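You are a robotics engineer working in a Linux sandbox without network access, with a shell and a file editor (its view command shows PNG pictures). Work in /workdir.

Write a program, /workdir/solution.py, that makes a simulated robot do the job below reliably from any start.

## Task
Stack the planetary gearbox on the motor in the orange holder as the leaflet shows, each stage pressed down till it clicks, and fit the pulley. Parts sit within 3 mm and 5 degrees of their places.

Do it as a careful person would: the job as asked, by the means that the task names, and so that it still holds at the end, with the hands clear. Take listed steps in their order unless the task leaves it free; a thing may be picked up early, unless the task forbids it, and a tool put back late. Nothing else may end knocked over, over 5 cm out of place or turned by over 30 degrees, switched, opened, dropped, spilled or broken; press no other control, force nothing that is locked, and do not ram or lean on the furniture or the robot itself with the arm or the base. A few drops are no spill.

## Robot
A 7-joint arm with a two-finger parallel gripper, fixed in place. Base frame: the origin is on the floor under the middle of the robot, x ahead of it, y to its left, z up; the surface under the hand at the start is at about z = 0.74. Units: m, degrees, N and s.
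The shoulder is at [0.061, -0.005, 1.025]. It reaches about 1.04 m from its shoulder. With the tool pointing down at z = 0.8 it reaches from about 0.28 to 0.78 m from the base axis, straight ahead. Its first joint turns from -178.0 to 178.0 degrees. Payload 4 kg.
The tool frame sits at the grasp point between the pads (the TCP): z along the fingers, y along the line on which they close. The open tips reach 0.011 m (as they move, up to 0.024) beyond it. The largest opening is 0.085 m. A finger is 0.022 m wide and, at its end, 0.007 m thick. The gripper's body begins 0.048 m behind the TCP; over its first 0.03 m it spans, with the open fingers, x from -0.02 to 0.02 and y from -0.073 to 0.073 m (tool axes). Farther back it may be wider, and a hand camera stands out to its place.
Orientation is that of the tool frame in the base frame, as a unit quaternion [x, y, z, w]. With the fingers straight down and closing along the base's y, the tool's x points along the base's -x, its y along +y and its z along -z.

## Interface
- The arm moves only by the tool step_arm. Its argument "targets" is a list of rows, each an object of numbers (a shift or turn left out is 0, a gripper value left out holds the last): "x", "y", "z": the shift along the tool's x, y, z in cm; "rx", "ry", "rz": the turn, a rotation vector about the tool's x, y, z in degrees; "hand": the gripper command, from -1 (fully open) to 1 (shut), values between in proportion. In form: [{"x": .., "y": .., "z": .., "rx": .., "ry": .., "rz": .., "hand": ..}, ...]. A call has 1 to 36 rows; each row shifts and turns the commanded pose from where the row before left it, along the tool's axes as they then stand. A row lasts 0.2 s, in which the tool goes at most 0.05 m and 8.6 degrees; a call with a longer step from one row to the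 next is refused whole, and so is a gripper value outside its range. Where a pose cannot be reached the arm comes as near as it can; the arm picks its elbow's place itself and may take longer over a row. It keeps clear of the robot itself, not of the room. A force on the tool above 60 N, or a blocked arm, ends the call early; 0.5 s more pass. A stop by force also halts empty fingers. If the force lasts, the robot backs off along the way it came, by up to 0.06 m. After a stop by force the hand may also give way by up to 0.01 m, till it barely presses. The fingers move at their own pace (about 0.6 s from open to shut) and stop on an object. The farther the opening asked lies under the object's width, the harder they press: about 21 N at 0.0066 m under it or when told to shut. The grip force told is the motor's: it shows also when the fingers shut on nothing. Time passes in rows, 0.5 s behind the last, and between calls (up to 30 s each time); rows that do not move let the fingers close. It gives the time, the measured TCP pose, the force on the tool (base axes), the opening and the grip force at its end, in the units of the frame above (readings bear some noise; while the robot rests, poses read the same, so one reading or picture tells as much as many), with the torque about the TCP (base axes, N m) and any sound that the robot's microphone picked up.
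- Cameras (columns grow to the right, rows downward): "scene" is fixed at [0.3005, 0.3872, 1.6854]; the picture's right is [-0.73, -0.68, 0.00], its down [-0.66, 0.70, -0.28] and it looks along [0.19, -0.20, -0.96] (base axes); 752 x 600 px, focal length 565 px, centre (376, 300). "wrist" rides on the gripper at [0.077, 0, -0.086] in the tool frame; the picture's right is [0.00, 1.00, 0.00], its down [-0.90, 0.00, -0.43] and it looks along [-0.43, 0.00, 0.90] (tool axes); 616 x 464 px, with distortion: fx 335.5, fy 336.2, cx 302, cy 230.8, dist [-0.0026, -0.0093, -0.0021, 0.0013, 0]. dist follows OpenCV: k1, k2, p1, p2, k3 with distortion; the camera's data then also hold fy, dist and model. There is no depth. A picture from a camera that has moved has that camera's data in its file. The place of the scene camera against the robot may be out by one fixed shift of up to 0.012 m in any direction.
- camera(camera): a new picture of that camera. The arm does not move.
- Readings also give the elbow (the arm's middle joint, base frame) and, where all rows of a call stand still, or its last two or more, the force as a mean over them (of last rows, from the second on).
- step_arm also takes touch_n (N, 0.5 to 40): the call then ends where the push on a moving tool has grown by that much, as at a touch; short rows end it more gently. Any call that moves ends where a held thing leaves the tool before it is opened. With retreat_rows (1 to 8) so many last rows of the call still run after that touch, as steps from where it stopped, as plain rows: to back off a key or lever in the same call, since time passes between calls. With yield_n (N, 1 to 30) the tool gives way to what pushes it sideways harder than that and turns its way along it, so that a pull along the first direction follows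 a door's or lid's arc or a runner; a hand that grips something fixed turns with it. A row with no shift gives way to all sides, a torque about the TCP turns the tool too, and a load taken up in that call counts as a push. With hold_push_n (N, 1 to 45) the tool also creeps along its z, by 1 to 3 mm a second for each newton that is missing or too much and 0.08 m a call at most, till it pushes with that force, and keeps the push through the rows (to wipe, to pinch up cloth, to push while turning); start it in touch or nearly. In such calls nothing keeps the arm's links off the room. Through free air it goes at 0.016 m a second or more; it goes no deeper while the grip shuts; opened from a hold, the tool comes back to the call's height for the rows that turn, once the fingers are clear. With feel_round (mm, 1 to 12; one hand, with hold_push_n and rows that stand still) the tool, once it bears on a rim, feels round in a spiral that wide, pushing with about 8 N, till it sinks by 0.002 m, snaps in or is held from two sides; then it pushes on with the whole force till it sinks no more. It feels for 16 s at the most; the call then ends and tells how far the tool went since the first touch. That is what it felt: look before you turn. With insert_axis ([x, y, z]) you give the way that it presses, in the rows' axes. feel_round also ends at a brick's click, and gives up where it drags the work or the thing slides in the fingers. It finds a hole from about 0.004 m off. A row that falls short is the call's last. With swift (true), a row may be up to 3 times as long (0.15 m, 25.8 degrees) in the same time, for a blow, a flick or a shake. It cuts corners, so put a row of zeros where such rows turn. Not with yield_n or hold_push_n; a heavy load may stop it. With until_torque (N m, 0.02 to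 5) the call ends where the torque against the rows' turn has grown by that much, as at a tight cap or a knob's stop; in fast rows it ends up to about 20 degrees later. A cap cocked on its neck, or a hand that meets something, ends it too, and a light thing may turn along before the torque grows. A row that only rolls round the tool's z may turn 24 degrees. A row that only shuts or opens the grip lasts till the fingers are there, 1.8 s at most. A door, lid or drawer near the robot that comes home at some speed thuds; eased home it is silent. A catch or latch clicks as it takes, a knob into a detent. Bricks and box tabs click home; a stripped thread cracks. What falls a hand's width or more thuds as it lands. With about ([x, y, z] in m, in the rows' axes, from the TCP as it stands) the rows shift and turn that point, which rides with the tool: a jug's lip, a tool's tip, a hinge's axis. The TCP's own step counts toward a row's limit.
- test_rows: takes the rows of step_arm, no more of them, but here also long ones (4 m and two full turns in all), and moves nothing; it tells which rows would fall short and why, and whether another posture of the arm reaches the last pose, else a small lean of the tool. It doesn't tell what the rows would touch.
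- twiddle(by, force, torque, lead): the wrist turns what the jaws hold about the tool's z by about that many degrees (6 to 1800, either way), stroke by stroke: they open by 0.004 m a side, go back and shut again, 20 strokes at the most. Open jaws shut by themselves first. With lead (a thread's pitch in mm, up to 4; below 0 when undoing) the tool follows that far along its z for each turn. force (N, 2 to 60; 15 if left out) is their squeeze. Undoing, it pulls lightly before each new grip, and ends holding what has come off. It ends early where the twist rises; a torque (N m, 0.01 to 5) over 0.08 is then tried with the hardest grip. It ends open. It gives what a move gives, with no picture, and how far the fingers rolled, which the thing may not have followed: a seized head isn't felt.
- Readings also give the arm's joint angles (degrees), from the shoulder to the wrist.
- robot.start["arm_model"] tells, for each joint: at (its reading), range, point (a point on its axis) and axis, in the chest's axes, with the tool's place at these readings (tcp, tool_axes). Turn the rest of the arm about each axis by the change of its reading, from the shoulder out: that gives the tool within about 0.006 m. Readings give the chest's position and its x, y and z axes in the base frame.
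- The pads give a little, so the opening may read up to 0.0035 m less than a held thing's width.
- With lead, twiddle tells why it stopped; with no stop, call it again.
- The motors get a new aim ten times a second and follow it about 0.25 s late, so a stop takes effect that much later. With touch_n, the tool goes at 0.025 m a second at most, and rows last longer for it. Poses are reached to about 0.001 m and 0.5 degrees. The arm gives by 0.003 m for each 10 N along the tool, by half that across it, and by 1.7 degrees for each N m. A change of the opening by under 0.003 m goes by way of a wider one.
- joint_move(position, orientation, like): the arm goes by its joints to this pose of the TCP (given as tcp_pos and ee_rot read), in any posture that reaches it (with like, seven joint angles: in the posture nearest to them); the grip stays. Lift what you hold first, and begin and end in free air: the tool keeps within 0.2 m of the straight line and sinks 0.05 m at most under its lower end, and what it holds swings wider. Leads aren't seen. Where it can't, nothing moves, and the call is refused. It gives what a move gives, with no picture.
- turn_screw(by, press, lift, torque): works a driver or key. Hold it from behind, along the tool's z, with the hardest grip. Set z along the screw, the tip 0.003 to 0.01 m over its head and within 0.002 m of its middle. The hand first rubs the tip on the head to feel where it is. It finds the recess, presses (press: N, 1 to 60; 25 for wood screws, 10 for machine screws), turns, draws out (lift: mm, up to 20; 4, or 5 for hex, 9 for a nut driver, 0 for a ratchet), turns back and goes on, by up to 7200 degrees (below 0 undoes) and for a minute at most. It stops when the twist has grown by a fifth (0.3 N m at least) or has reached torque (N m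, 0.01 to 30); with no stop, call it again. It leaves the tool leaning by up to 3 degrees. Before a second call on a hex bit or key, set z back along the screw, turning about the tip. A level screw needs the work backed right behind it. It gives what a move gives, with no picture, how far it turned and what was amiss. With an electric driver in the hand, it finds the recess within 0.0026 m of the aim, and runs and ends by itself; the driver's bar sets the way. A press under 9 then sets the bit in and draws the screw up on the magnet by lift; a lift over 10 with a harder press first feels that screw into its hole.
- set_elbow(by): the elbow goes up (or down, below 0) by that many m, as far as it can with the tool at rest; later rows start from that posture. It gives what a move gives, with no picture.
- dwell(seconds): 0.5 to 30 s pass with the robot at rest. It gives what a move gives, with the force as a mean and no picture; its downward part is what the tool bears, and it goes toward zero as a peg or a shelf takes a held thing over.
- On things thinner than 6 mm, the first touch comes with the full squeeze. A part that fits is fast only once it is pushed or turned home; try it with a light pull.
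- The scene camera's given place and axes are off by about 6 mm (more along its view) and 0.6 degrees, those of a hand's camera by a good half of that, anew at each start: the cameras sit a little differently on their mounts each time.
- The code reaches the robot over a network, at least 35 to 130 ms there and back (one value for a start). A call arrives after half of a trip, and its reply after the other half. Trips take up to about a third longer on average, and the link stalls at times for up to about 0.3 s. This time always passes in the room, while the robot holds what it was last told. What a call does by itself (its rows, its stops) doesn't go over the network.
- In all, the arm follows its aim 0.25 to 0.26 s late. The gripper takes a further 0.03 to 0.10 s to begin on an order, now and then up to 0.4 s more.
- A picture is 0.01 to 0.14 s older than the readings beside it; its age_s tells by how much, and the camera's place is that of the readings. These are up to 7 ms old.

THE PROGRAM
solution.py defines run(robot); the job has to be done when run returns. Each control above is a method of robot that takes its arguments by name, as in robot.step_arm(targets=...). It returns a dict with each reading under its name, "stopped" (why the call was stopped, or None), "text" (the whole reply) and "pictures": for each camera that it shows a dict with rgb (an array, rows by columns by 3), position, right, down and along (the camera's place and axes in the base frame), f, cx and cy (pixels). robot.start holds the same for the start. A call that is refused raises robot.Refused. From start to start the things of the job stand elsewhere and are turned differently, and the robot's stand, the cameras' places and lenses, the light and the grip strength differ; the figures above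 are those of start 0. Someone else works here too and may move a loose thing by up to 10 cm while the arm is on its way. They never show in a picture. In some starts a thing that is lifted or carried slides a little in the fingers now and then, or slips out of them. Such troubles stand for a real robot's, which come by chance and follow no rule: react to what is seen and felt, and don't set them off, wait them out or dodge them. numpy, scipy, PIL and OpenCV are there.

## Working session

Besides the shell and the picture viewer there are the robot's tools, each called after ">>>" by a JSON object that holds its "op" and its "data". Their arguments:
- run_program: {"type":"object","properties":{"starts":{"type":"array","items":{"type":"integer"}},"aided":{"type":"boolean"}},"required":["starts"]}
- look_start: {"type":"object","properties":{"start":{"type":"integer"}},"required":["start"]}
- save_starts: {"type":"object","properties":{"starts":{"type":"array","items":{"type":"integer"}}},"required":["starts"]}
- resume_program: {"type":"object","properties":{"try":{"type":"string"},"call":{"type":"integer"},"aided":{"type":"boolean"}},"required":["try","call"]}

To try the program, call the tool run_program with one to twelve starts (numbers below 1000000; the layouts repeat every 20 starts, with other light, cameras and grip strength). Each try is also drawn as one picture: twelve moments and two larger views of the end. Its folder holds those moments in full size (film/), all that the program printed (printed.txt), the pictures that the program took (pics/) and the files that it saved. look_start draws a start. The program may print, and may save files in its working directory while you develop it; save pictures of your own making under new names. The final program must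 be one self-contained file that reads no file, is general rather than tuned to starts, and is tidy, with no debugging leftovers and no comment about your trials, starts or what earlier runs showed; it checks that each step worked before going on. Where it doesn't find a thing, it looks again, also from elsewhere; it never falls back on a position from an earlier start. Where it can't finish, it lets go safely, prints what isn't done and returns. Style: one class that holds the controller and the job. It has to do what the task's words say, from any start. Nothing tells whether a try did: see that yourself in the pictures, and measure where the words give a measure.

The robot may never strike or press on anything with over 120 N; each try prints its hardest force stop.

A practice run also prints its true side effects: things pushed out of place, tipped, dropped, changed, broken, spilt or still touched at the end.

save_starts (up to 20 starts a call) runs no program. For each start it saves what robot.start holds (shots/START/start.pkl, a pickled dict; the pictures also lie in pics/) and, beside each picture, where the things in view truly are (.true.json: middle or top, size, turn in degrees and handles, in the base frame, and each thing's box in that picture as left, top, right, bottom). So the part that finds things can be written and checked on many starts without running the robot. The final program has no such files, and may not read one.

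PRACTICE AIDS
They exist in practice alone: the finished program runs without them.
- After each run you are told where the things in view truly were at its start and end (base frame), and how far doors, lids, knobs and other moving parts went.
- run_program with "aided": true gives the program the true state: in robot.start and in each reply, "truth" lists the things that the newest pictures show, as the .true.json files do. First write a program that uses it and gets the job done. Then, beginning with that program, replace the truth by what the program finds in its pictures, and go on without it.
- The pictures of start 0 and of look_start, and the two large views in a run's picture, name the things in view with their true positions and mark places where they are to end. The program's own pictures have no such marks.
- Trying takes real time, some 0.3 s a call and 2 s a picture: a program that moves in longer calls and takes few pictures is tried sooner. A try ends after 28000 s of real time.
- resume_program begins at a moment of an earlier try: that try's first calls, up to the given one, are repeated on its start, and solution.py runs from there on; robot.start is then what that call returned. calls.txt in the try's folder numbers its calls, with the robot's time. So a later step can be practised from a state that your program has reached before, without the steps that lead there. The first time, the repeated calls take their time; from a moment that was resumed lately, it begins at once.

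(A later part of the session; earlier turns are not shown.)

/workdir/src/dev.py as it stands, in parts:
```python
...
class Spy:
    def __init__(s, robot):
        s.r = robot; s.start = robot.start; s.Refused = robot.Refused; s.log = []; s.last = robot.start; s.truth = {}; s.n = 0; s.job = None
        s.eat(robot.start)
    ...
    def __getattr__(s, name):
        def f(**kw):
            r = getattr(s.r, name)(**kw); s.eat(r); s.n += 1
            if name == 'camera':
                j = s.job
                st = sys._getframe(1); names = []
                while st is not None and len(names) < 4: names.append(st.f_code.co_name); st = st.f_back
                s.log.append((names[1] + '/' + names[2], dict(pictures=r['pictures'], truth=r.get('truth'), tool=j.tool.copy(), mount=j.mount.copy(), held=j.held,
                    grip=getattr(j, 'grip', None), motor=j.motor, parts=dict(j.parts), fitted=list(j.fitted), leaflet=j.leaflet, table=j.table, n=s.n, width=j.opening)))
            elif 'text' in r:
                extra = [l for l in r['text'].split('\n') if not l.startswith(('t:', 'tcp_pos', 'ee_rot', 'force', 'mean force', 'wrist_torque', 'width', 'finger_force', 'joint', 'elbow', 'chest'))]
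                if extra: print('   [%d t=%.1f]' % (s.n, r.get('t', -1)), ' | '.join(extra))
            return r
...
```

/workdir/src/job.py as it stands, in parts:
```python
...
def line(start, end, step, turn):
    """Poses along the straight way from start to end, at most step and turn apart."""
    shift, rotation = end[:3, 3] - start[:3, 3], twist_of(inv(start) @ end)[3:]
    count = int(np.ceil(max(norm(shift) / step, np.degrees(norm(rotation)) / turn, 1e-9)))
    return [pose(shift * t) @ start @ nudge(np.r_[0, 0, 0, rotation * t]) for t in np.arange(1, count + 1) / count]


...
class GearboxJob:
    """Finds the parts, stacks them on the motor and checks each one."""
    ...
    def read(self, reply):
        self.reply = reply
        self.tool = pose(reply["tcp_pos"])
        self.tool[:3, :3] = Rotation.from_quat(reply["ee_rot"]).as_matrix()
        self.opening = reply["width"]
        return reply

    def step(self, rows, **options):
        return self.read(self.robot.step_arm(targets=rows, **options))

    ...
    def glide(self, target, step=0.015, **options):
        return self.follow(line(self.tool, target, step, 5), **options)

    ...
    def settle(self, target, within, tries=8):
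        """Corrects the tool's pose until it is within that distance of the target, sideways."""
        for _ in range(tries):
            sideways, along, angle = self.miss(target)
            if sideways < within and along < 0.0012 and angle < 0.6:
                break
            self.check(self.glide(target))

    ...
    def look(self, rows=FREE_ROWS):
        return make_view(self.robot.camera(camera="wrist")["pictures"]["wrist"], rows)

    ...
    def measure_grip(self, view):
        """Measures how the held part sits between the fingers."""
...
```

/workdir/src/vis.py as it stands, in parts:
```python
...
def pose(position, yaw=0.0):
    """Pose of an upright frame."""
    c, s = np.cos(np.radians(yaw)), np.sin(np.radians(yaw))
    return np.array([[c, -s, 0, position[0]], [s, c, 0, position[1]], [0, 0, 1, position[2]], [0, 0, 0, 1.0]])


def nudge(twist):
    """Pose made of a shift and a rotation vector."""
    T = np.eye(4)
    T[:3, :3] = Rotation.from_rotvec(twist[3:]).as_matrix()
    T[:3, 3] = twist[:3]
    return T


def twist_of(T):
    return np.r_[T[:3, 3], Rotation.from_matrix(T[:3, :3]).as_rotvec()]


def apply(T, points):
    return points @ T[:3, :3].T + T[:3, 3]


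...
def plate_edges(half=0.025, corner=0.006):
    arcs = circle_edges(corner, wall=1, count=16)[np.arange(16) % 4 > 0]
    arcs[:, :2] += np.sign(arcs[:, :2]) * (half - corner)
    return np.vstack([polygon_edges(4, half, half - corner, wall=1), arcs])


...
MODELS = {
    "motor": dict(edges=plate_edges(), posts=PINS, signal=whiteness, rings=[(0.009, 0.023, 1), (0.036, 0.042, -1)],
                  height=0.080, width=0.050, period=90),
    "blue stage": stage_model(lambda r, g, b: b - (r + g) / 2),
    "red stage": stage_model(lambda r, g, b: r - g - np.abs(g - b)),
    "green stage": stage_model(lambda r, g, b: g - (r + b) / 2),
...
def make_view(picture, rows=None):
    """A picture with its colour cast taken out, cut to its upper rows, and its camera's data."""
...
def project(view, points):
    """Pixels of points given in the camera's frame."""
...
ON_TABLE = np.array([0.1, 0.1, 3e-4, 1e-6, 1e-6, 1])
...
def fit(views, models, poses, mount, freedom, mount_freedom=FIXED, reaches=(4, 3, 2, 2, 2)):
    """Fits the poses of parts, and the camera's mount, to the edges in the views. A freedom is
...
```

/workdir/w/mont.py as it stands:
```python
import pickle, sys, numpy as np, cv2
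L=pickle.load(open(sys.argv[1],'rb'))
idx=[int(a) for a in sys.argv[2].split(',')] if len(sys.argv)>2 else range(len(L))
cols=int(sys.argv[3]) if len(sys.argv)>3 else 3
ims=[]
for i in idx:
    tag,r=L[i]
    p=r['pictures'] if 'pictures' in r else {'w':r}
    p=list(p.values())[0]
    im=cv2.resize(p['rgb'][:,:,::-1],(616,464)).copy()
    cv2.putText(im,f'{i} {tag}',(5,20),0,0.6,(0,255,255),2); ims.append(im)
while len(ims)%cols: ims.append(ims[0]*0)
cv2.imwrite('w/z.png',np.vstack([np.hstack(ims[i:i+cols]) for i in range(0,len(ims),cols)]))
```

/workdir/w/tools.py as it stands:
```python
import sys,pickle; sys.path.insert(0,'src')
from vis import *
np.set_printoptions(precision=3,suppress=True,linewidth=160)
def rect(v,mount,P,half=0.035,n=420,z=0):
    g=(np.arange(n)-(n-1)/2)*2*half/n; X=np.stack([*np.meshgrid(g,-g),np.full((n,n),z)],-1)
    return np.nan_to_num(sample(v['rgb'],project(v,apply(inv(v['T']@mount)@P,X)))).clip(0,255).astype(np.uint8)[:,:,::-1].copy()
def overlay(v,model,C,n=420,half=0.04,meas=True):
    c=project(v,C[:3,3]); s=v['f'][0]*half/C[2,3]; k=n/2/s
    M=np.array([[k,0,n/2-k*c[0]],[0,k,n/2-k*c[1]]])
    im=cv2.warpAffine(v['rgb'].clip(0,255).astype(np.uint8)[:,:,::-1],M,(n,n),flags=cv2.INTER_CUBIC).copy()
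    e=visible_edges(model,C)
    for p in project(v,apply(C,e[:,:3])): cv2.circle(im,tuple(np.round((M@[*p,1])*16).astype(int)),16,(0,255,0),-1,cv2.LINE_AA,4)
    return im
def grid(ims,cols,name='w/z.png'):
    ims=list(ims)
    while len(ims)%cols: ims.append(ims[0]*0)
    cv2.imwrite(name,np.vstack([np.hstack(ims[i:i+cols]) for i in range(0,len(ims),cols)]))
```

```bash
cd /workdir && python3 -c "
import pickle
L=pickle.load(open('runs/005_start9/log.pkl','rb'))
for i,(t,r) in enumerate(L):
  if i>=30: print(i,t,r['n'],r['held'],[ (x['name'][:4],x['centre'],x['yaw'],x['tilt']) for x in r['truth'] if x['name'][:3] in ('blu','red','out')])
"; python3 w/mont.py runs/005_start9/log.pkl 33,34,35,36,37,38 3
```

```text
30 run/<module> 132 output stage [('blue', [0.413, -0.251, 0.839], -131.0, 12), ('red ', [0.406, -0.249, 0.866], -135.0, 1), ('outp', [0.369, -0.282, 0.909], 45.0, 1)]
31 run/<module> 134 output stage [('blue', [0.413, -0.251, 0.839], -131.0, 12), ('red ', [0.406, -0.249, 0.866], -135.0, 1), ('outp', [0.402, -0.247, 0.91], 45.0, 2)]
32 run/<module> 156 output stage [('blue', [0.421, -0.251, 0.837], -133.0, 11), ('red ', [0.41, -0.25, 0.864], -136.0, 6), ('outp', [0.404, -0.252, 0.901], 45.0, 10)]
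33 run/<module> 159 None [('blue', [0.504, -0.2, 0.753], 16.0, 168), ('red ', [0.513, -0.126, 0.765], 57.0, 90), ('outp', [0.477, -0.097, 0.765], -146.0, 89)]
34 table_view/close_view 162 None [('blue', [0.504, -0.2, 0.753], 16.0, 168), ('red ', [0.513, -0.126, 0.765], 57.0, 90), ('outp', [0.477, -0.097, 0.765], -146.0, 90)]
35 table_view/close_view 164 None [('blue', [0.504, -0.2, 0.753], 16.0, 168), ('red ', [0.513, -0.126, 0.765], 57.0, 90), ('outp', [0.477, -0.097, 0.765], -146.0, 90)]
36 pick/run 169 None [('blue', [0.504, -0.2, 0.753], 16.0, 168), ('red ', [0.513, -0.126, 0.765], 57.0, 90), ('outp', [0.477, -0.097, 0.765], -146.0, 90)]
37 pick/run 171 pulley [('blue', [0.504, -0.2, 0.753], 16.0, 168), ('red ', [0.513, -0.126, 0.765], 57.0, 90), ('outp', [0.477, -0.097, 0.765], -146.0, 90)]
38 run/<module> 174 pulley [('blue', [0.504, -0.2, 0.753], 16.0, 168), ('red ', [0.513, -0.126, 0.765], 57.0, 90), ('outp', [0.477, -0.097, 0.765], -146.0, 90)]
39 run/<module> 176 pulley [('blue', [0.504, -0.2, 0.753], 16.0, 168), ('red ', [0.513, -0.126, 0.765], 57.0, 90), ('outp', [0.477, -0.097, 0.765], -146.0, 90)]
40 run/<module> 228 pulley [('blue', [0.504, -0.2, 0.753], 16.0, 168), ('red ', [0.513, -0.126, 0.765], 57.0, 90), ('outp', [0.477, -0.097, 0.765], -146.0, 90)]
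41 run/<module> 231 None [('blue', [0.504, -0.2, 0.753], 16.0, 168), ('red ', [0.513, -0.126, 0.765], 57.0, 90), ('outp', [0.477, -0.097, 0.765], -146.0, 90)]
```

View /workdir/w/z.png

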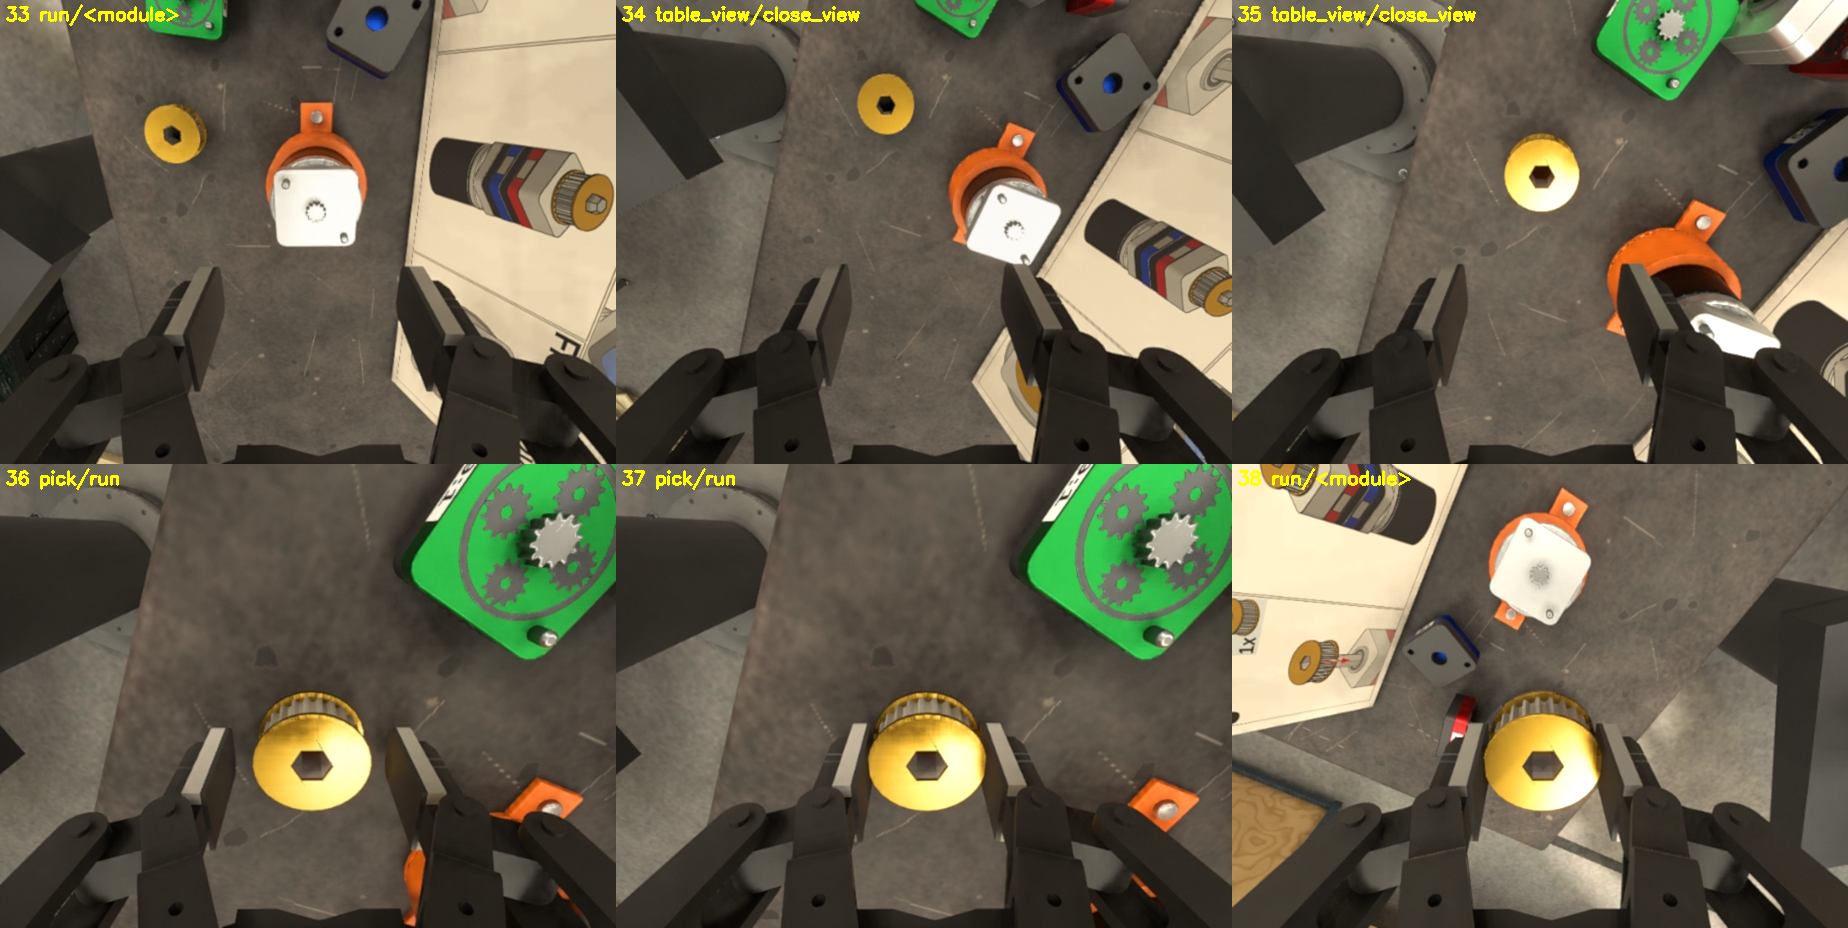

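```bash
cd /workdir && cat > w/u.py <<'E'
import sys; sys.path.insert(0,'w')
from tools import *
L=pickle.load(open('runs/005_start9/log.pkl','rb'))
ims=[]
model=dict(edges=plate_edges(),posts=[],signal=lambda r,g,b:-(r+g+b)/3)
for i in (33,34,38):
    r=L[i][1]; v=make_view(r['pictures']['wrist']); m=r['mount']
    best=None
    for yaw in (16,-16,74,106):
      for tx in (-12,0,12):
        for ty in (-12,0,12):
          T=pose([0.504,-0.1987,0.7635],yaw)@nudge(np.radians([0,0,0,tx,ty,0]))
          (T,),_,sh=fit([v],[model],[T],m,np.array([.01,.01,.003,.2,.2,.3]),reaches=(6,4,3,2,2))
          if best is None or sh[0,0]>best[0]: best=sh[0,0],T
    print(best[0],twist_of(best[1]))
    im=rect(v,m,best[1],0.03,600)
    im=cv2.convertScaleAbs(im,alpha=2.2)
    for k in range(0,600,50): cv2.line(im,(k,0),(k,8),(0,255,255)); cv2.line(im,(0,k),(8,k),(0,255,255))
    ims.append(im)
for i,z in ((5,0.0),(5,0.007),(9,0.007)):
    r=L[i][1]; v=make_view(r['pictures']['wrist']); 
    ims.append(rect(v,L[14][1]['mount'],L[14][1]['motor'],0.03,600,z))
grid(ims,3)
E
python3 w/u.py
```

```text
0.6226415094339622 [ 0.507 -0.198  0.764  0.166 -0.046  0.331]
0.9642857142857143 [ 0.506 -0.197  0.764 -0.197  0.121  0.277]
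0.9436619718309859 [ 0.506 -0.196  0.763 -0.159  0.134  0.296]
```

View /workdir/w/z.png

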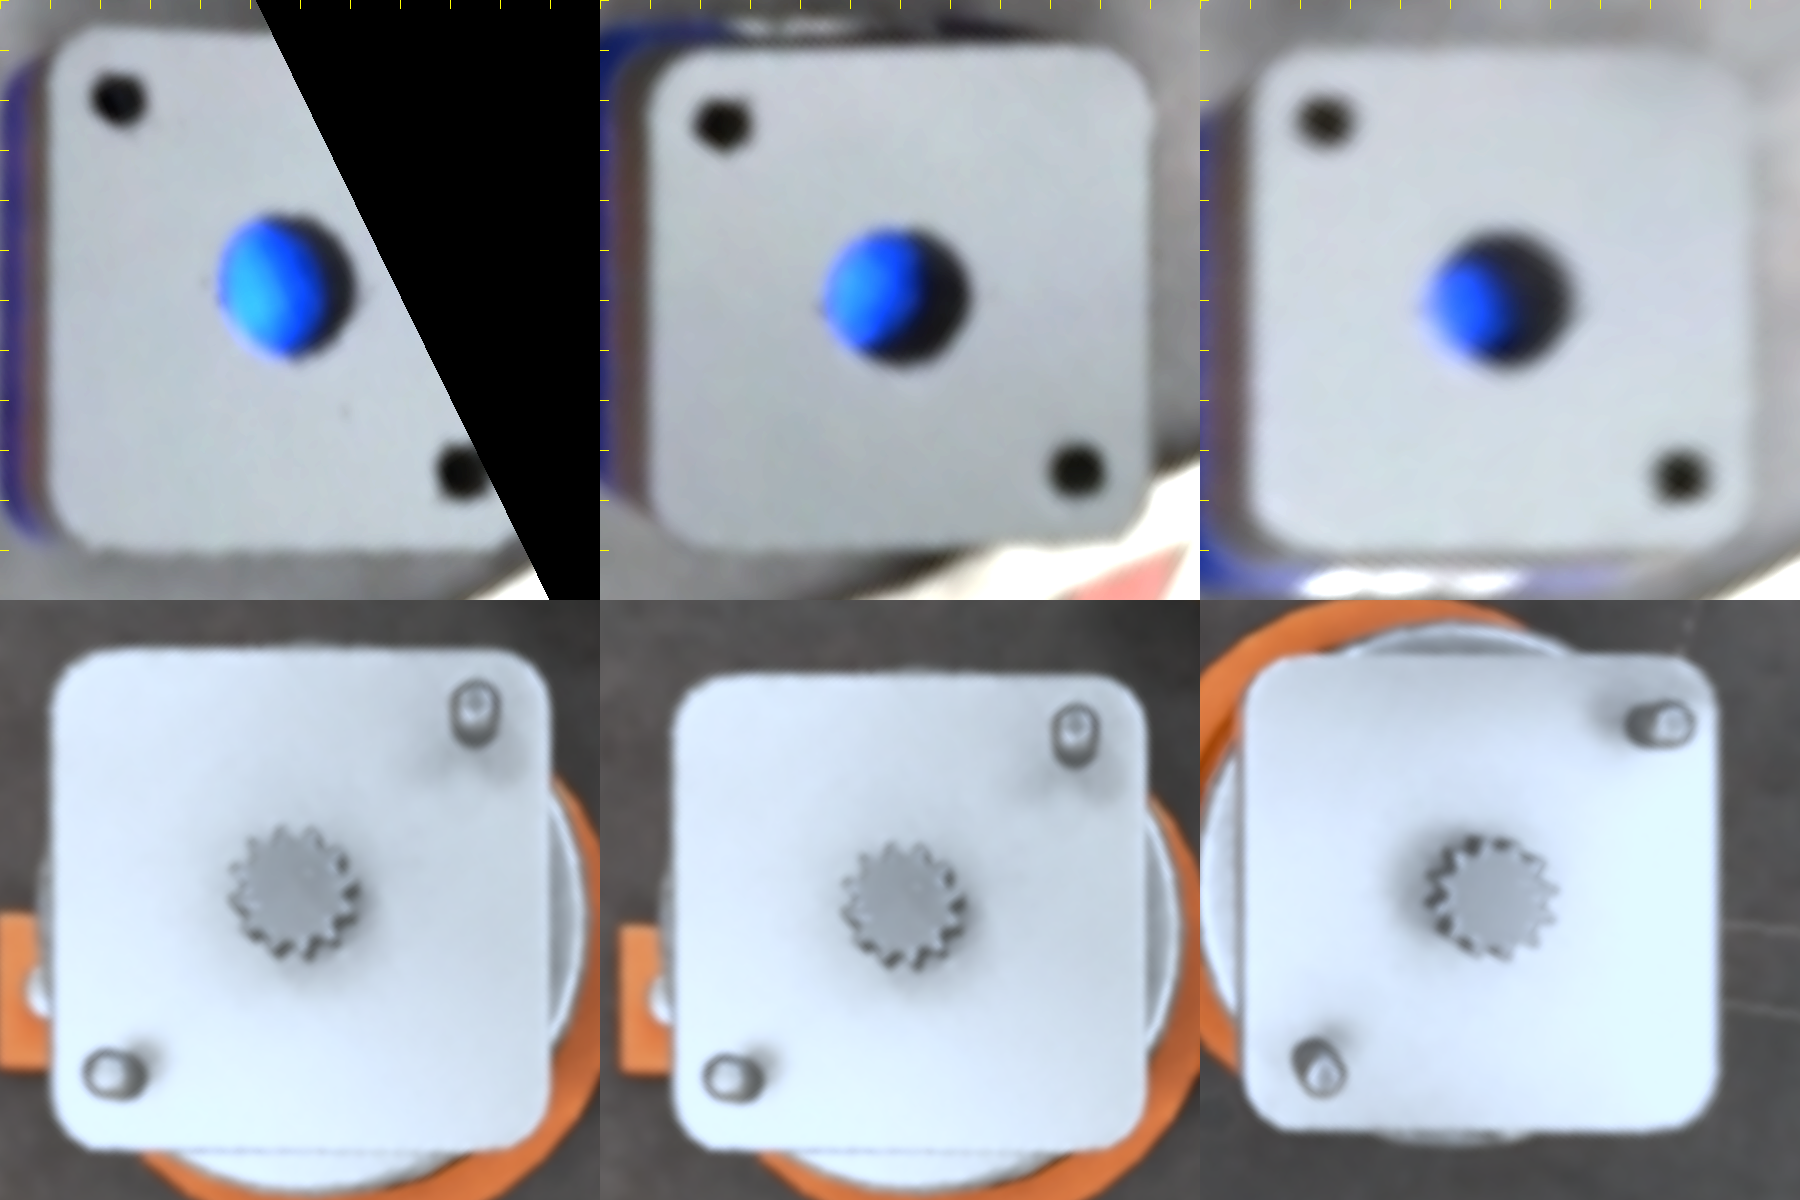

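```bash
cd /workdir && cat > w/u.py <<'E'
import sys; sys.path.insert(0,'w')
from tools import *
L=pickle.load(open('runs/005_start9/log.pkl','rb'))
ims=[]
for i in (14,15,16):
    r=L[i][1]; v=make_view(r['pictures']['wrist']); m=r['mount']
    g=L[i+1][1]['grip']
    k=3.2
    M=np.array([[k,0,-k*205],[0,k,-k*(120 if i==14 else 190)]])
    im=cv2.warpAffine(r['pictures']['wrist']['rgb'][:,:,::-1],M,(640,800),flags=cv2.INTER_CUBIC).copy()
    for T,name in ((r['tool']@g,'blue stage'),(r['motor'],'motor'),(r['tool']@g@pose([0,0,-0.02]),'motor')):
        C=inv(v['T']@m)@T
        for p in project(v,apply(C,MODELS[name]['edges'][:,:3])): cv2.circle(im,tuple(np.round((M@[*p,1])*16).astype(int)),16,(0,255,0),-1,cv2.LINE_AA,4)
    ims.append(im)
grid(ims,3)
np.set_printoptions(precision=6)
print(repr(twist_of(L[16][1]['grip'])),repr(twist_of(L[16][1]['motor'])),repr(twist_of(L[16][1]['mount'])))
E
python3 w/u.py
```

```text
array([-0.002364, -0.000519,  0.005553, -2.206747,  2.209611, -0.025631]) array([ 0.402942, -0.246625,  0.819745,  0.      ,  0.      ,  0.783774]) array([-0.002746,  0.003718, -0.001233, -0.003623, -0.000344,  0.001653])
```

View /workdir/w/z.png

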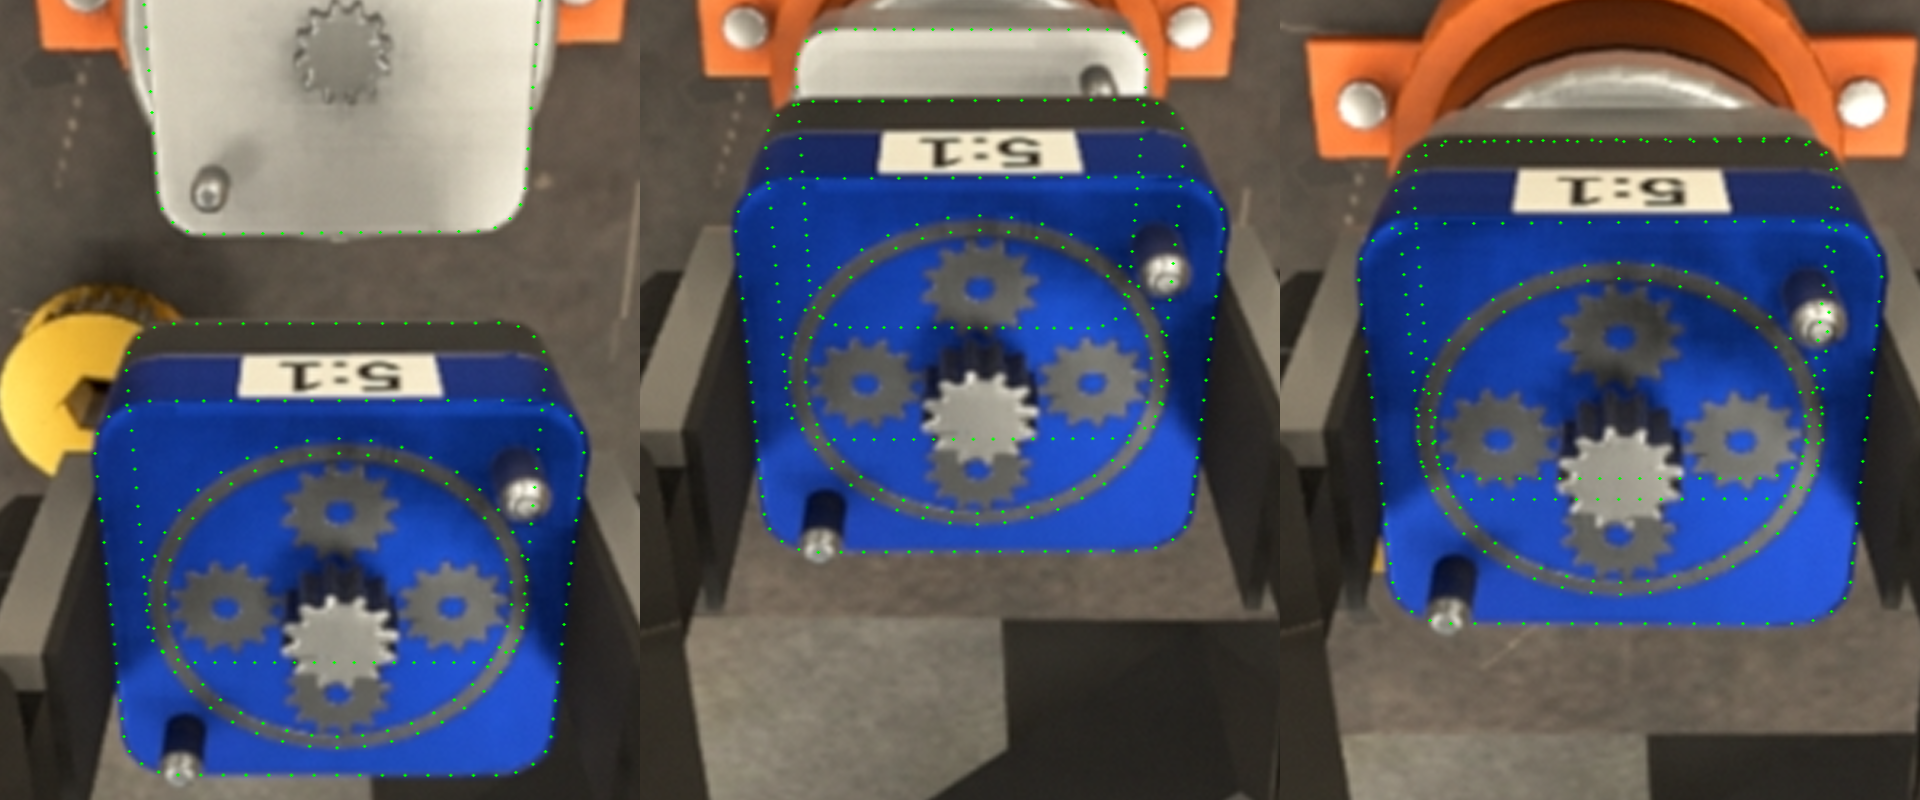

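```bash
cd /workdir && cat > src/exp_base.py <<'E'
import sys
def setup(robot):
    spy = Spy(robot); j = GearboxJob(spy); spy.job = j
    j.grip = nudge(np.array([-0.002364, -0.000519,  0.005553, -2.206747,  2.209611, -0.025631]))
    j.motor = nudge(np.array([ 0.402942, -0.246625,  0.819745,  0.      ,  0.      ,  0.783774]))
    j.mount = nudge(np.array([-0.002746,  0.003718, -0.001233, -0.003623, -0.000344,  0.001653]))
    j.held = 'blue stage'; j.table = 0.7397
    seat = j.seat(j.held)
    def show(tag):
        e = twist_of(inv(seat) @ j.tool @ j.grip); R = seat[:3,:3].T
        print(tag, 'pos', e[:3]*1000, 'rot', np.degrees(e[3:]), 'F', R @ j.reply.get('mean force', j.reply['force']), 'T', R @ j.reply['wrist_torque'], 'w', j.opening, 'n', spy.n, 't', j.reply['t'])
    return spy, j, seat, show
def truth(spy, *keys):
    print([(x['name'][:4], x['centre'], x['yaw'], x['tilt']) for x in spy.log[-1][1]['truth'] or [] if x['name'][:3] in keys])
E
cat > src/exp2.py <<'E'
def run(robot):
    spy, j, seat, show = setup(robot)
    try:
        show('start')
        j.step([dict(z=0.1)]*6+[{}]*2, touch_n=2); show('touch')
        j.step([{}]*4, hold_push_n=12, feel_round=2); show('feel')
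        j.step([{}]*3); show('rest')
        j.measure_grip(j.look(None)); show('look'); truth(spy, 'blu', 'arm')
        for f in (15, 20, 25):
            j.step([{}]*10, hold_push_n=f); show('push %d' % f)
        j.measure_grip(j.look(None)); show('look'); truth(spy, 'blu', 'arm')
    except Exception: traceback.print_exc(file=sys.stdout)
    pickle.dump(spy.log, open('log.pkl', 'wb'))
E
cat src/vis.py src/job.py src/dev.py src/exp_base.py src/exp2.py > solution.py
```

```text
(no output)
```

>>> {"op": "resume_program", "data": {"try": "005_start9", "call": 41, "aided": true}}

```text
start 9: the program ran to its end; ended at 93 s after 8 calls; force stops 0; side effects: pg blue is still touched; picture: runs/006_start9/film.png
truly, at the start (base frame, m): toothed pulley middle [0.38, -0.153, 0.749], turned -84.0 degrees; blue gear stage middle [0.477, -0.033, 0.753], turned -81.0 degrees; red gear stage middle [0.241, -0.313, 0.753], turned -116.0 degrees; output stage middle [0.32, -0.354, 0.764], turned -118.0 degrees; green gear stage middle [0.431, -0.099, 0.753], turned -143.0 degrees; arm motor middle [0.403, -0.248, 0.785], turned -135.0 degrees; planetary gearbox leaflet middle [0.52, -0.38, 0.873], turned -134.0 degrees
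truly, at the end (base frame, m): toothed pulley middle [0.38, -0.153, 0.749], turned -84.0 degrees; blue gear stage middle [0.404, -0.247, 0.834], turned -135.0 degrees; red gear stage middle [0.241, -0.313, 0.753], turned -116.0 degrees; output stage middle [0.32, -0.354, 0.764], turned -118.0 degrees; arm motor middle [0.404, -0.247, 0.785], turned -135.0 degrees; planetary gearbox leaflet middle [0.52, -0.38, 0.873], turned -134.0 degrees; green gear stage middle [0.431, -0.099, 0.753], turned -143.0 degrees
start pos [ 0.11 -0.3   9.74] rot [-0.24 -0.28 -0.01] F [ 0.06  0.19 -0.8 ] T [-0.03  0.03  0.01] w 0.05 n 0 t 74.5
   [1 t=76.2] stopped in row 6: the force on the tool changed by as much as was asked; the commanded pose now lies on the row's line, as far along as the tool got
touch pos [ 0.53 -0.43  6.84] rot [-0.13 -0.24 -0.01] F [-0.21 -0.64 -0.2 ] T [ 0.01 -0.01 -0.02] w 0.05 n 1 t 76.2
   [2 t=83.5] the tool went since the first touch: [-0.0023, 0.0023, -0.0075] | heard: snap | stopped in row 4: it sank and bears again, or is held from two sides; the commanded pose is now the measured one
feel pos [ 0.67  2.51 -0.75] rot [0.2  0.16 0.6 ] F [-0.47  0.47  6.48] T [-0.01 -0.04 -0.02] w 0.05 n 2 t 83.5
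rest pos [ 0.6   2.44 -0.75] rot [0.2  0.16 0.6 ] F [0.06 0.62 0.33] T [-0.03  0.06  0.01] w 0.05 n 3 t 84.6
grip blue stage [-0.69 -0.44  5.41] change [ 0.01 -1.36 -0.06] [ 1.67  0.08 -0.14] [0.78] 0.05
look pos [ 0.54  0.77 -0.57] rot [1.56 0.16 0.66] F [0.06 0.62 0.33] T [-0.03  0.06  0.01] w 0.05 n 4 t 84.6
[('blue', [0.404, -0.247, 0.834], -135.0, 0), ('arm ', [0.404, -0.247, 0.785], -135.0, 0)]
push 15 pos [ 0.54  0.77 -0.57] rot [1.56 0.16 0.66] F [-0.62  3.68 12.73] T [ 0.1   0.07 -0.01] w 0.05 n 5 t 87.4
push 20 pos [ 0.54  0.77 -0.57] rot [1.56 0.16 0.66] F [-0.81  5.3  18.33] T [ 0.17  0.1  -0.01] w 0.05 n 6 t 90.0
push 25 pos [ 0.46  0.69 -0.68] rot [1.52 0.26 0.66] F [-1.29  6.62 23.56] T [0.13 0.05 0.02] w 0.05 n 7 t 92.6
grip blue stage [-0.45 -0.6   5.35] change [ 0.12 -0.13  0.05] [ 0.24 -0.16 -0.07] [0.78] 0.05
look pos [ 0.62  0.46 -0.6 ] rot [1.65 0.14 0.62] F [-1.29  6.62 23.56] T [0.13 0.05 0.02] w 0.05 n 8 t 92.6
[('blue', [0.404, -0.247, 0.834], -135.0, 0), ('arm ', [0.404, -0.247, 0.785], -135.0, 0)]
```

```bash
cd /workdir && cat > src/exp2.py <<'E'
def run(robot):
    spy, j, seat, show = setup(robot)
    spy.quiet = True
    try:
        for y in (0, 0.6, 1.2, 1.8, -0.6, -1.2):
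          for x in (0, 0.7, -0.7, 1.4, -1.4):
            hover = seat @ pose([x/1000, y/1000, 0.009]) @ inv(j.grip)
            j.glide(hover); j.settle(hover, 0.0004, 3)
            j.step([dict(z=0.1)]*6+[{}]*2, touch_n=2); show('touch %.1f %.1f %s' % (x, y, 'S' if j.reply['stopped'] else '-'))
            j.glide(pose([0,0,0.007]) @ j.tool)
          j.measure_grip(j.look(None)); truth(spy, 'blu', 'arm')
    except Exception: traceback.print_exc(file=sys.stdout)
    pickle.dump(spy.log, open('log.pkl', 'wb'))
E
python3 - <<'E'
s=open('/workdir/src/dev.py').read()
s=s.replace("s.n = 0;","s.n = 0; s.quiet = False;").replace("if extra: print","if s.quiet: extra = [l for l in extra if 'heard' in l]\n                if extra: print")
open('/workdir/src/dev.py','w').write(s)
E
cat src/vis.py src/job.py src/dev.py src/exp_base.py src/exp2.py > solution.py
```

```text
(no output)
```

>>> {"op": "resume_program", "data": {"try": "005_start9", "call": 41, "aided": true}}

```text
start 9: the program ran to its end; ended at 242 s after 136 calls; force stops 0; side effects: pg blue is still touched; picture: runs/007_start9/film.png
truly, at the start (base frame, m): toothed pulley middle [0.38, -0.153, 0.749], turned -84.0 degrees; blue gear stage middle [0.477, -0.033, 0.753], turned -81.0 degrees; red gear stage middle [0.241, -0.313, 0.753], turned -116.0 degrees; output stage middle [0.32, -0.354, 0.764], turned -118.0 degrees; green gear stage middle [0.431, -0.099, 0.753], turned -143.0 degrees; arm motor middle [0.403, -0.248, 0.785], turned -135.0 degrees; planetary gearbox leaflet middle [0.52, -0.38, 0.873], turned -134.0 degrees
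truly, at the end (base frame, m): toothed pulley middle [0.38, -0.153, 0.749], turned -84.0 degrees; blue gear stage middle [0.403, -0.25, 0.848], turned -135.0 degrees; red gear stage middle [0.241, -0.313, 0.753], turned -116.0 degrees; output stage middle [0.32, -0.354, 0.764], turned -118.0 degrees; arm motor middle [0.403, -0.247, 0.785], turned -135.0 degrees; planetary gearbox leaflet middle [0.52, -0.38, 0.873], turned -134.0 degrees; green gear stage middle [0.431, -0.099, 0.753], turned -143.0 degrees
85], -135.0, 0)]
touch 0.0 1.8 - pos [0.2  2.02 3.87] rot [ 0.24 -0.33  0.19] F [-0.47 -1.   -0.85] T [ 0.01 -0.01 -0.03] w 0.05 n 73 t 165.3
touch 0.7 1.8 - pos [-0.49  1.92  3.16] rot [0.03 0.2  0.18] F [ 0.76 -0.1  -1.3 ] T [-0.01 -0.   -0.01] w 0.05 n 79 t 173.4
touch -0.7 1.8 S pos [-0.09  2.12  4.06] rot [-0.16 -0.26 -0.32] F [ 1.41  0.   -0.3 ] T [-0.02 -0.02  0.01] w 0.05 n 82 t 177.4
touch 1.4 1.8 S pos [2.8  1.07 6.67] rot [-0.05 -0.21  0.19] F [-0.42 -0.14 -0.4 ] T [-0.04  0.02  0.02] w 0.05 n 86 t 182.2
touch -1.4 1.8 S pos [-0.79  1.68  6.06] rot [-0.27 -0.3  -0.07] F [ 0.49  0.35 -0.7 ] T [ 0.03 -0.04 -0.04] w 0.05 n 92 t 189.9
grip blue stage [-0.97 -0.46  5.62] change [ 0.01 -0.15 -0.01] [ 0.14 -0.13 -0.15] [0.75] 0.05
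[('blue', [0.402, -0.248, 0.848], -135.0, 2), ('arm ', [0.403, -0.247, 0.785], -135.0, 0)]
touch 0.0 -0.6 S pos [ 0.78 -1.3   6.62] rot [ 0.43  0.17 -0.07] F [-0.71 -0.14 -0.3 ] T [ 0.04 -0.03 -0.01] w 0.05 n 96 t 193.9
touch 0.7 -0.6 S pos [ 1.2  -0.77  7.01] rot [ 0.03  0.25 -0.07] F [-0.28 -0.    1.5 ] T [ 0.02 -0.01 -0.05] w 0.05 n 102 t 201.3
touch -0.7 -0.6 S pos [-0.38 -1.11  6.82] rot [ 0.14 -0.32  0.3 ] F [-0.57 -0.   -0.7 ] T [0.04 0.02 0.01] w 0.05 n 106 t 206.2
touch 1.4 -0.6 S pos [ 0.36 -1.03  6.72] rot [ 0.28  0.23 -0.32] F [-0.21 -0.5   0.5 ] T [ 0.04 -0.04 -0.05] w 0.05 n 109 t 210.2
touch -1.4 -0.6 S pos [-2.92 -0.41  6.62] rot [ 0.14 -0.32 -0.16] F [-0.78 -1.49  0.3 ] T [ 0.05 -0.02 -0.01] w 0.05 n 115 t 217.5
grip blue stage [-0.83 -0.54  5.64] change [-0.06  0.11  0.03] [ 0.14 -0.07  0.02] [0.74] 0.05
[('blue', [0.402, -0.25, 0.848], -135.0, 2), ('arm ', [0.403, -0.247, 0.785], -135.0, 0)]
touch 0.0 -1.2 S pos [ 0.21 -1.17  6.5 ] rot [ 0.18 -0.32 -0.2 ] F [ 0.36 -1.06  0.  ] T [ 0.06 -0.01 -0.01] w 0.05 n 120 t 222.9
touch 0.7 -1.2 S pos [ 0.85 -2.19  7.  ] rot [-0.19  0.27  0.26] F [-0.71 -0.28  0.  ] T [ 0.   -0.01 -0.01] w 0.05 n 123 t 226.7
touch -0.7 -1.2 S pos [-0.78 -1.45  6.7 ] rot [ 0.18 -0.32 -0.2 ] F [0.21 0.5  0.2 ] T [ 0.02 -0.04  0.02] w 0.05 n 126 t 230.6
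touch 1.4 -1.2 S pos [ 1.6  -1.92  6.7 ] rot [-0.27 -0.14 -0.2 ] F [-0.64  0.21 -0.5 ] T [ 0.05 -0.01  0.01] w 0.05 n 131 t 236.7
touch -1.4 -1.2 S pos [-1.81 -1.71  6.7 ] rot [0.41 0.03 0.27] F [-0.64 -0.07  1.1 ] T [ 0.04 -0.01  0.  ] w 0.05 n 134 t 240.7
grip blue stage [-1.4  -0.54  5.37] change [ 0.02  0.1  -0.05] [-0.58 -0.01 -0.26] [0.73] 0.05
[('blue', [0.403, -0.25, 0.848], -135.0, 1), ('arm ', [0.403, -0.247, 0.785], -135.0, 0)]
```

```bash
cd /workdir && cut -c1-130 runs/007_start9/printed.txt | head -32
```

```text
touch 0.0 0.0 S pos [ 0.25 -0.85  6.74] rot [-0.13 -0.24 -0.01] F [-0.14 -0.85 -0.7 ] T [ 0.03 -0.01  0.03] w 0.05 n 4 t 79.8
touch 0.7 0.0 S pos [ 0.91 -0.69  6.94] rot [ 0.05  0.21 -0.01] F [-0.28 -0.71  0.3 ] T [ 0.04 -0.03 -0.02] w 0.05 n 8 t 84.8
touch -0.7 0.0 S pos [ 0.28 -0.35  6.74] rot [-0.05  0.17 -0.01] F [ 0.49  0.21 -0.3 ] T [ 0.03 -0.01 -0.02] w 0.05 n 14 t 92.1
touch 1.4 0.0 S pos [ 1.45 -0.22  6.64] rot [-0.24 -0.28 -0.01] F [-0.07 -0.5  -1.8 ] T [ 0.04 -0.03  0.01] w 0.05 n 17 t 95.9
touch -1.4 0.0 S pos [-1.38  0.72  6.94] rot [0.06 0.22 0.5 ] F [ 0.14 -0.42 -1.2 ] T [ 0.04 -0.05  0.  ] w 0.05 n 21 t 100.9
grip blue stage [-0.93 -0.35  5.75] change [-0.09 -0.06  0.15] [1.43 0.17 0.19] [0.76] 0.05
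[('blue', [0.403, -0.25, 0.848], -135.0, 2), ('arm ', [0.403, -0.248, 0.785], -135.0, 0)]
touch 0.0 0.6 S pos [-0.2   1.25  5.19] rot [-0.03 -0.26 -0.05] F [-0.71  0.99 -1.8 ] T [0.01 0.01 0.  ] w 0.05 n 26 t 106.5
touch 0.7 0.6 S pos [0.58 0.61 6.29] rot [-0.03 -0.26 -0.16] F [ 0.49  0.07 -0.4 ] T [ 0.06 -0.03  0.03] w 0.05 n 30 t 111.5
touch -0.7 0.6 - pos [-0.32  1.2   3.79] rot [ 0.16  0.19 -0.01] F [ 0.04 -0.34 -1.08] T [ 0.01 -0.01  0.  ] w 0.05 n 36 t 119.6
touch 1.4 0.6 S pos [0.88 0.42 6.19] rot [ 0.16  0.19 -0.01] F [-0.49 -0.07 -0.5 ] T [ 0.06  0.   -0.03] w 0.05 n 41 t 125.8
touch -1.4 0.6 S pos [-1.2   0.39  6.09] rot [-0.18 -0.2   0.1 ] F [-0.43  1.13  0.  ] T [ 0.02 -0.02  0.02] w 0.05 n 47 t 133.3
grip blue stage [-1.13 -0.34  5.5 ] change [-0.    0.02 -0.06] [-0.2   0.01 -0.25] [0.74] 0.05
[('blue', [0.403, -0.249, 0.848], -135.0, 2), ('arm ', [0.403, -0.248, 0.785], -135.0, 0)]
touch 0.0 1.2 S pos [-0.06  1.66  5.23] rot [-0.16  0.32  0.16] F [ 0.42  0.99 -0.7 ] T [0.01 0.02 0.02] w 0.05 n 51 t 137.4
touch 0.7 1.2 S pos [0.24 0.36 6.34] rot [ 0.4  -0.45 -0.3 ] F [ 1.27  1.56 -0.7 ] T [0.04 0.   0.01] w 0.05 n 54 t 141.3
touch -0.7 1.2 - pos [-0.57  1.51  3.03] rot [-0.2  -0.19  0.16] F [ 0.42 -0.37 -0.91] T [0.01 0.01 0.02] w 0.05 n 58 t 147.0
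touch 1.4 1.2 S pos [0.78 0.31 6.93] rot [-0.2  -0.2  -0.35] F [0.85 0.99 0.1 ] T [ 0.02 -0.02 -0.02] w 0.05 n 64 t 154.3
touch -1.4 1.2 S pos [-1.61  0.49  6.54] rot [ 0.25 -0.38  0.17] F [ 0.85  0.   -0.4 ] T [-0.01 -0.01  0.01] w 0.05 n 68 t 159.4
grip blue stage [-1.11 -0.33  5.76] change [ 0.06 -0.04 -0.02] [0.02 0.02 0.27] [0.73] 0.05
[('blue', [0.402, -0.249, 0.848], -135.0, 1), ('arm ', [0.403, -0.247, 0.785], -135.0, 0)]
touch 0.0 1.8 - pos [0.2  2.02 3.87] rot [ 0.24 -0.33  0.19] F [-0.47 -1.   -0.85] T [ 0.01 -0.01 -0.03] w 0.05 n 73 t 165.3
touch 0.7 1.8 - pos [-0.49  1.92  3.16] rot [0.03 0.2  0.18] F [ 0.76 -0.1  -1.3 ] T [-0.01 -0.   -0.01] w 0.05 n 79 t 173.4
touch -0.7 1.8 S pos [-0.09  2.12  4.06] rot [-0.16 -0.26 -0.32] F [ 1.41  0.   -0.3 ] T [-0.02 -0.02  0.01] w 0.05 n 82 t 177.4
touch 1.4 1.8 S pos [2.8  1.07 6.67] rot [-0.05 -0.21  0.19] F [-0.42 -0.14 -0.4 ] T [-0.04  0.02  0.02] w 0.05 n 86 t 182.2
touch -1.4 1.8 S pos [-0.79  1.68  6.06] rot [-0.27 -0.3  -0.07] F [ 0.49  0.35 -0.7 ] T [ 0.03 -0.04 -0.04] w 0.05 n 92 t 189.9
grip blue stage [-0.97 -0.46  5.62] change [ 0.01 -0.15 -0.01] [ 0.14 -0.13 -0.15] [0.75] 0.05
[('blue', [0.402, -0.248, 0.848], -135.0, 2), ('arm ', [0.403, -0.247, 0.785], -135.0, 0)]
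touch 0.0 -0.6 S pos [ 0.78 -1.3   6.62] rot [ 0.43  0.17 -0.07] F [-0.71 -0.14 -0.3 ] T [ 0.04 -0.03 -0.01] w 0.05 n 96 t 193.9
touch 0.7 -0.6 S pos [ 1.2  -0.77  7.01] rot [ 0.03  0.25 -0.07] F [-0.28 -0.    1.5 ] T [ 0.02 -0.01 -0.05] w 0.05 n 102 t 201.3
touch -0.7 -0.6 S pos [-0.38 -1.11  6.82] rot [ 0.14 -0.32  0.3 ] F [-0.57 -0.   -0.7 ] T [0.04 0.02 0.01] w 0.05 n 106 t 206.2
touch 1.4 -0.6 S pos [ 0.36 -1.03  6.72] rot [ 0.28  0.23 -0.32] F [-0.21 -0.5   0.5 ] T [ 0.04 -0.04 -0.05] w 0.05 n 109 t 210.2
```

```bash
cd /workdir && cat > w/u.py <<'E'
import sys; sys.path.insert(0,'w')
from tools import *
np.set_printoptions(precision=2)
for f in ('005_start9','006_start9','007_start9'):
  L=pickle.load(open('runs/%s/log.pkl'%f,'rb'))
  ref=None
  for i,(tag,r) in enumerate(L[:26]):
    v=make_view(r['pictures']['wrist'])
    C=inv(r['tool'])@v['T']
    if f=='005_start9' and i==0: C0=C; m=L[14][1]['mount']; M=L[14][1]['motor']
    out=[i,tag[:12],'cam in tool',C[:3,3]*1000,np.degrees(twist_of(C@inv(C0))[3:]),'age',r['pictures']['wrist'].get('age_s')]
    if r['held']:
        (T,),_,sh=fit([v],[MODELS[r['held']]],[r['tool']@r['grip']],m,np.array([0.01, 0.01, 0.01, 0.1, 0.1, 0.2]),reaches=(6,4,3,2,2))
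        out+=['in cam',(C0@inv(v['T'])@T)[:3,3]*1000]
    elif f=='005_start9' and i<10:
        (T,),_,sh=fit([make_view(r['pictures']['wrist'],272)],[MODELS['motor']],[M],m,ON_TABLE)
        out+=['motor',twist_of(inv(M)@T)*[1e3,1e3,1e3,57,57,57]]
    print(*out)
print(L[0][1]['pictures']['wrist'].keys())
print({k:x for k,x in L[0][1]['pictures']['wrist'].items() if k!='rgb'})
E
python3 w/u.py
```

```text
0 survey/run cam in tool [ 76.41  -0.78 -85.65] [ 0. -0. -0.] age 0.043 motor [-0.12  0.45  0.01 -0.    0.   -0.01]
1 survey/run cam in tool [ 76.2   -0.36 -85.6 ] [0.02 0.03 0.01] age 0.039 motor [-0.15  0.44  0.01 -0.    0.   -0.58]
2 survey/run cam in tool [ 76.94  -0.68 -85.73] [0.12 0.01 0.06] age 0.039 motor [-0.34  0.61  0.01 -0.   -0.    0.21]
3 calibrate/ru cam in tool [ 77.81  -0.03 -85.51] [ 0.14  0.01 -0.06] age 0.035 motor [ 0.1  -0.36  0.07 -0.    0.    0.02]
4 calibrate/ru cam in tool [ 77.21  -0.51 -85.64] [ 0.13  0.04 -0.04] age 0.049 motor [-0.01 -0.07  0.03  0.    0.    0.03]
5 calibrate/ru cam in tool [ 76.88  -0.83 -85.65] [0.08 0.03 0.01] age 0.032 motor [ 0.08  0.03 -0.02  0.   -0.    0.01]
6 calibrate/ru cam in tool [ 76.45  -0.55 -85.83] [ 0.11 -0.01  0.05] age 0.037 motor [-0.15  0.1   0.05  0.    0.   -0.01]
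7 calibrate/ru cam in tool [ 75.75   0.2  -85.73] [0.07 0.14 0.02] age 0.035 motor [ 0.18  0.16 -0.    0.    0.   -0.12]
8 calibrate/ru cam in tool [ 76.17   0.27 -85.86] [0.09 0.03 0.1 ] age 0.038 motor [ 0.05 -0.08  0.03  0.    0.    0.1 ]
9 calibrate/ru cam in tool [ 76.56   0.64 -85.88] [ 0.06  0.13 -0.01] age 0.023 motor [-0.1  -0.02  0.04 -0.   -0.    0.03]
10 table_view/c cam in tool [ 77.03  -0.81 -85.64] [ 0.09 -0.07  0.06] age 0.021
11 table_view/c cam in tool [ 77.06  -0.58 -85.89] [ 0.11 -0.08  0.1 ] age 0.027
12 pick/run cam in tool [ 77.13  -0.64 -85.39] [ 0.12 -0.07 -0.  ] age 0.041
13 pick/run cam in tool [ 77.15  -1.1  -85.72] [0.03 0.03 0.02] age 0.036 in cam [-2.5  -0.36  5.62]
14 run/<module> cam in tool [ 76.22  -0.85 -85.73] [ 0.07  0.03 -0.06] age 0.022 in cam [-2.09 -0.52  5.65]
15 run/<module> cam in tool [ 76.38  -0.73 -85.91] [0.02 0.01 0.04] age 0.038 in cam [-2.23 -0.47  5.75]
16 run/<module> cam in tool [ 76.25  -0.59 -86.  ] [0.03 0.06 0.  ] age 0.03 in cam [ 2.15 -0.54  1.4 ]
17 run/<module> cam in tool [ 76.44  -0.85 -85.75] [ 0.04 -0.01  0.04] age 0.041
18 table_view/c cam in tool [ 76.41  -0.98 -86.1 ] [ 0.03 -0.02  0.05] age 0.041
19 table_view/c cam in tool [ 76.45  -0.66 -85.8 ] [ 0.03 -0.05  0.06] age 0.027
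20 pick/run cam in tool [ 76.45  -0.66 -85.8 ] [ 0.02 -0.02  0.06] age 0.024
21 pick/run cam in tool [ 76.58  -0.68 -85.62] [ 0.05 -0.06  0.  ] age 0.029 in cam [-0.57 -0.51  5.23]
22 run/<module> cam in tool [ 76.27  -0.41 -86.15] [0.02 0.01 0.02] age 0.023 in cam [-0.28 -0.55  5.1 ]
23 run/<module> cam in tool [ 76.29  -0.74 -85.71] [ 0.02 -0.04 -0.02] age 0.028 in cam [-0.52 -0.52  5.13]
24 run/<module> cam in tool [ 76.64  -0.25 -85.71] [ 0.05 -0.03  0.04] age 0.021 in cam [ 3.01 -1.13  0.66]
25 run/<module> cam in tool [ 76.34  -0.99 -85.86] [-0.02 -0.02  0.02] age 0.043
0 run/<module> cam in tool [ 76.3   -0.69 -85.6 ] [ 0.07 -0.05 -0.05] age 0.042 in cam [-0.52 -0.49  5.45]
1 run/<module> cam in tool [ 76.3   -0.88 -85.75] [ 0.08  0.06 -0.07] age 0.028 in cam [-0.44 -0.46  5.36]
0 run/<module> cam in tool [ 76.33  -0.59 -85.57] [-0.01 -0.01  0.05] age 0.033 in cam [-0.84 -0.49  5.69]
1 run/<module> cam in tool [ 75.92  -0.61 -85.94] [0.   0.09 0.01] age 0.04 in cam [-0.78 -0.49  5.67]
2 run/<module> cam in tool [ 76.13  -0.45 -85.55] [ 0.09 -0.01  0.01] age 0.026 in cam [-0.82 -0.5   5.68]
3 run/<module> cam in tool [ 76.36  -0.62 -85.54] [ 0.05 -0.1   0.04] age 0.04 in cam [-0.76 -0.48  5.65]
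4 run/<module> cam in tool [ 76.38  -0.75 -85.72] [0.   0.01 0.05] age 0.034 in cam [-0.81 -0.49  5.69]
5 run/<module> cam in tool [ 75.72  -0.76 -86.01] [0.03 0.05 0.02] age 0.024 in cam [-0.8  -0.49  5.66]
dict_keys(['position', 'right', 'down', 'along', 'f', 'cx', 'cy', 'fy', 'dist', 'model', 'age_s', 'rgb'])
{'position': array([ 0.46, -0.3 ,  0.95]), 'right': array([-0.7 , -0.71,  0.01]), 'down': array([-0.65,  0.64,  0.41]), 'along': array([-0.29,  0.28, -0.91]), 'f': 335.5, 'cx': 302.0, 'cy': 230.8, 'fy': 336.2, 'dist': array([-0.  , -0.01, -0.  ,  0.  ,  0.  ]), 'model': 'radial', 'age_s': 0.033}
```

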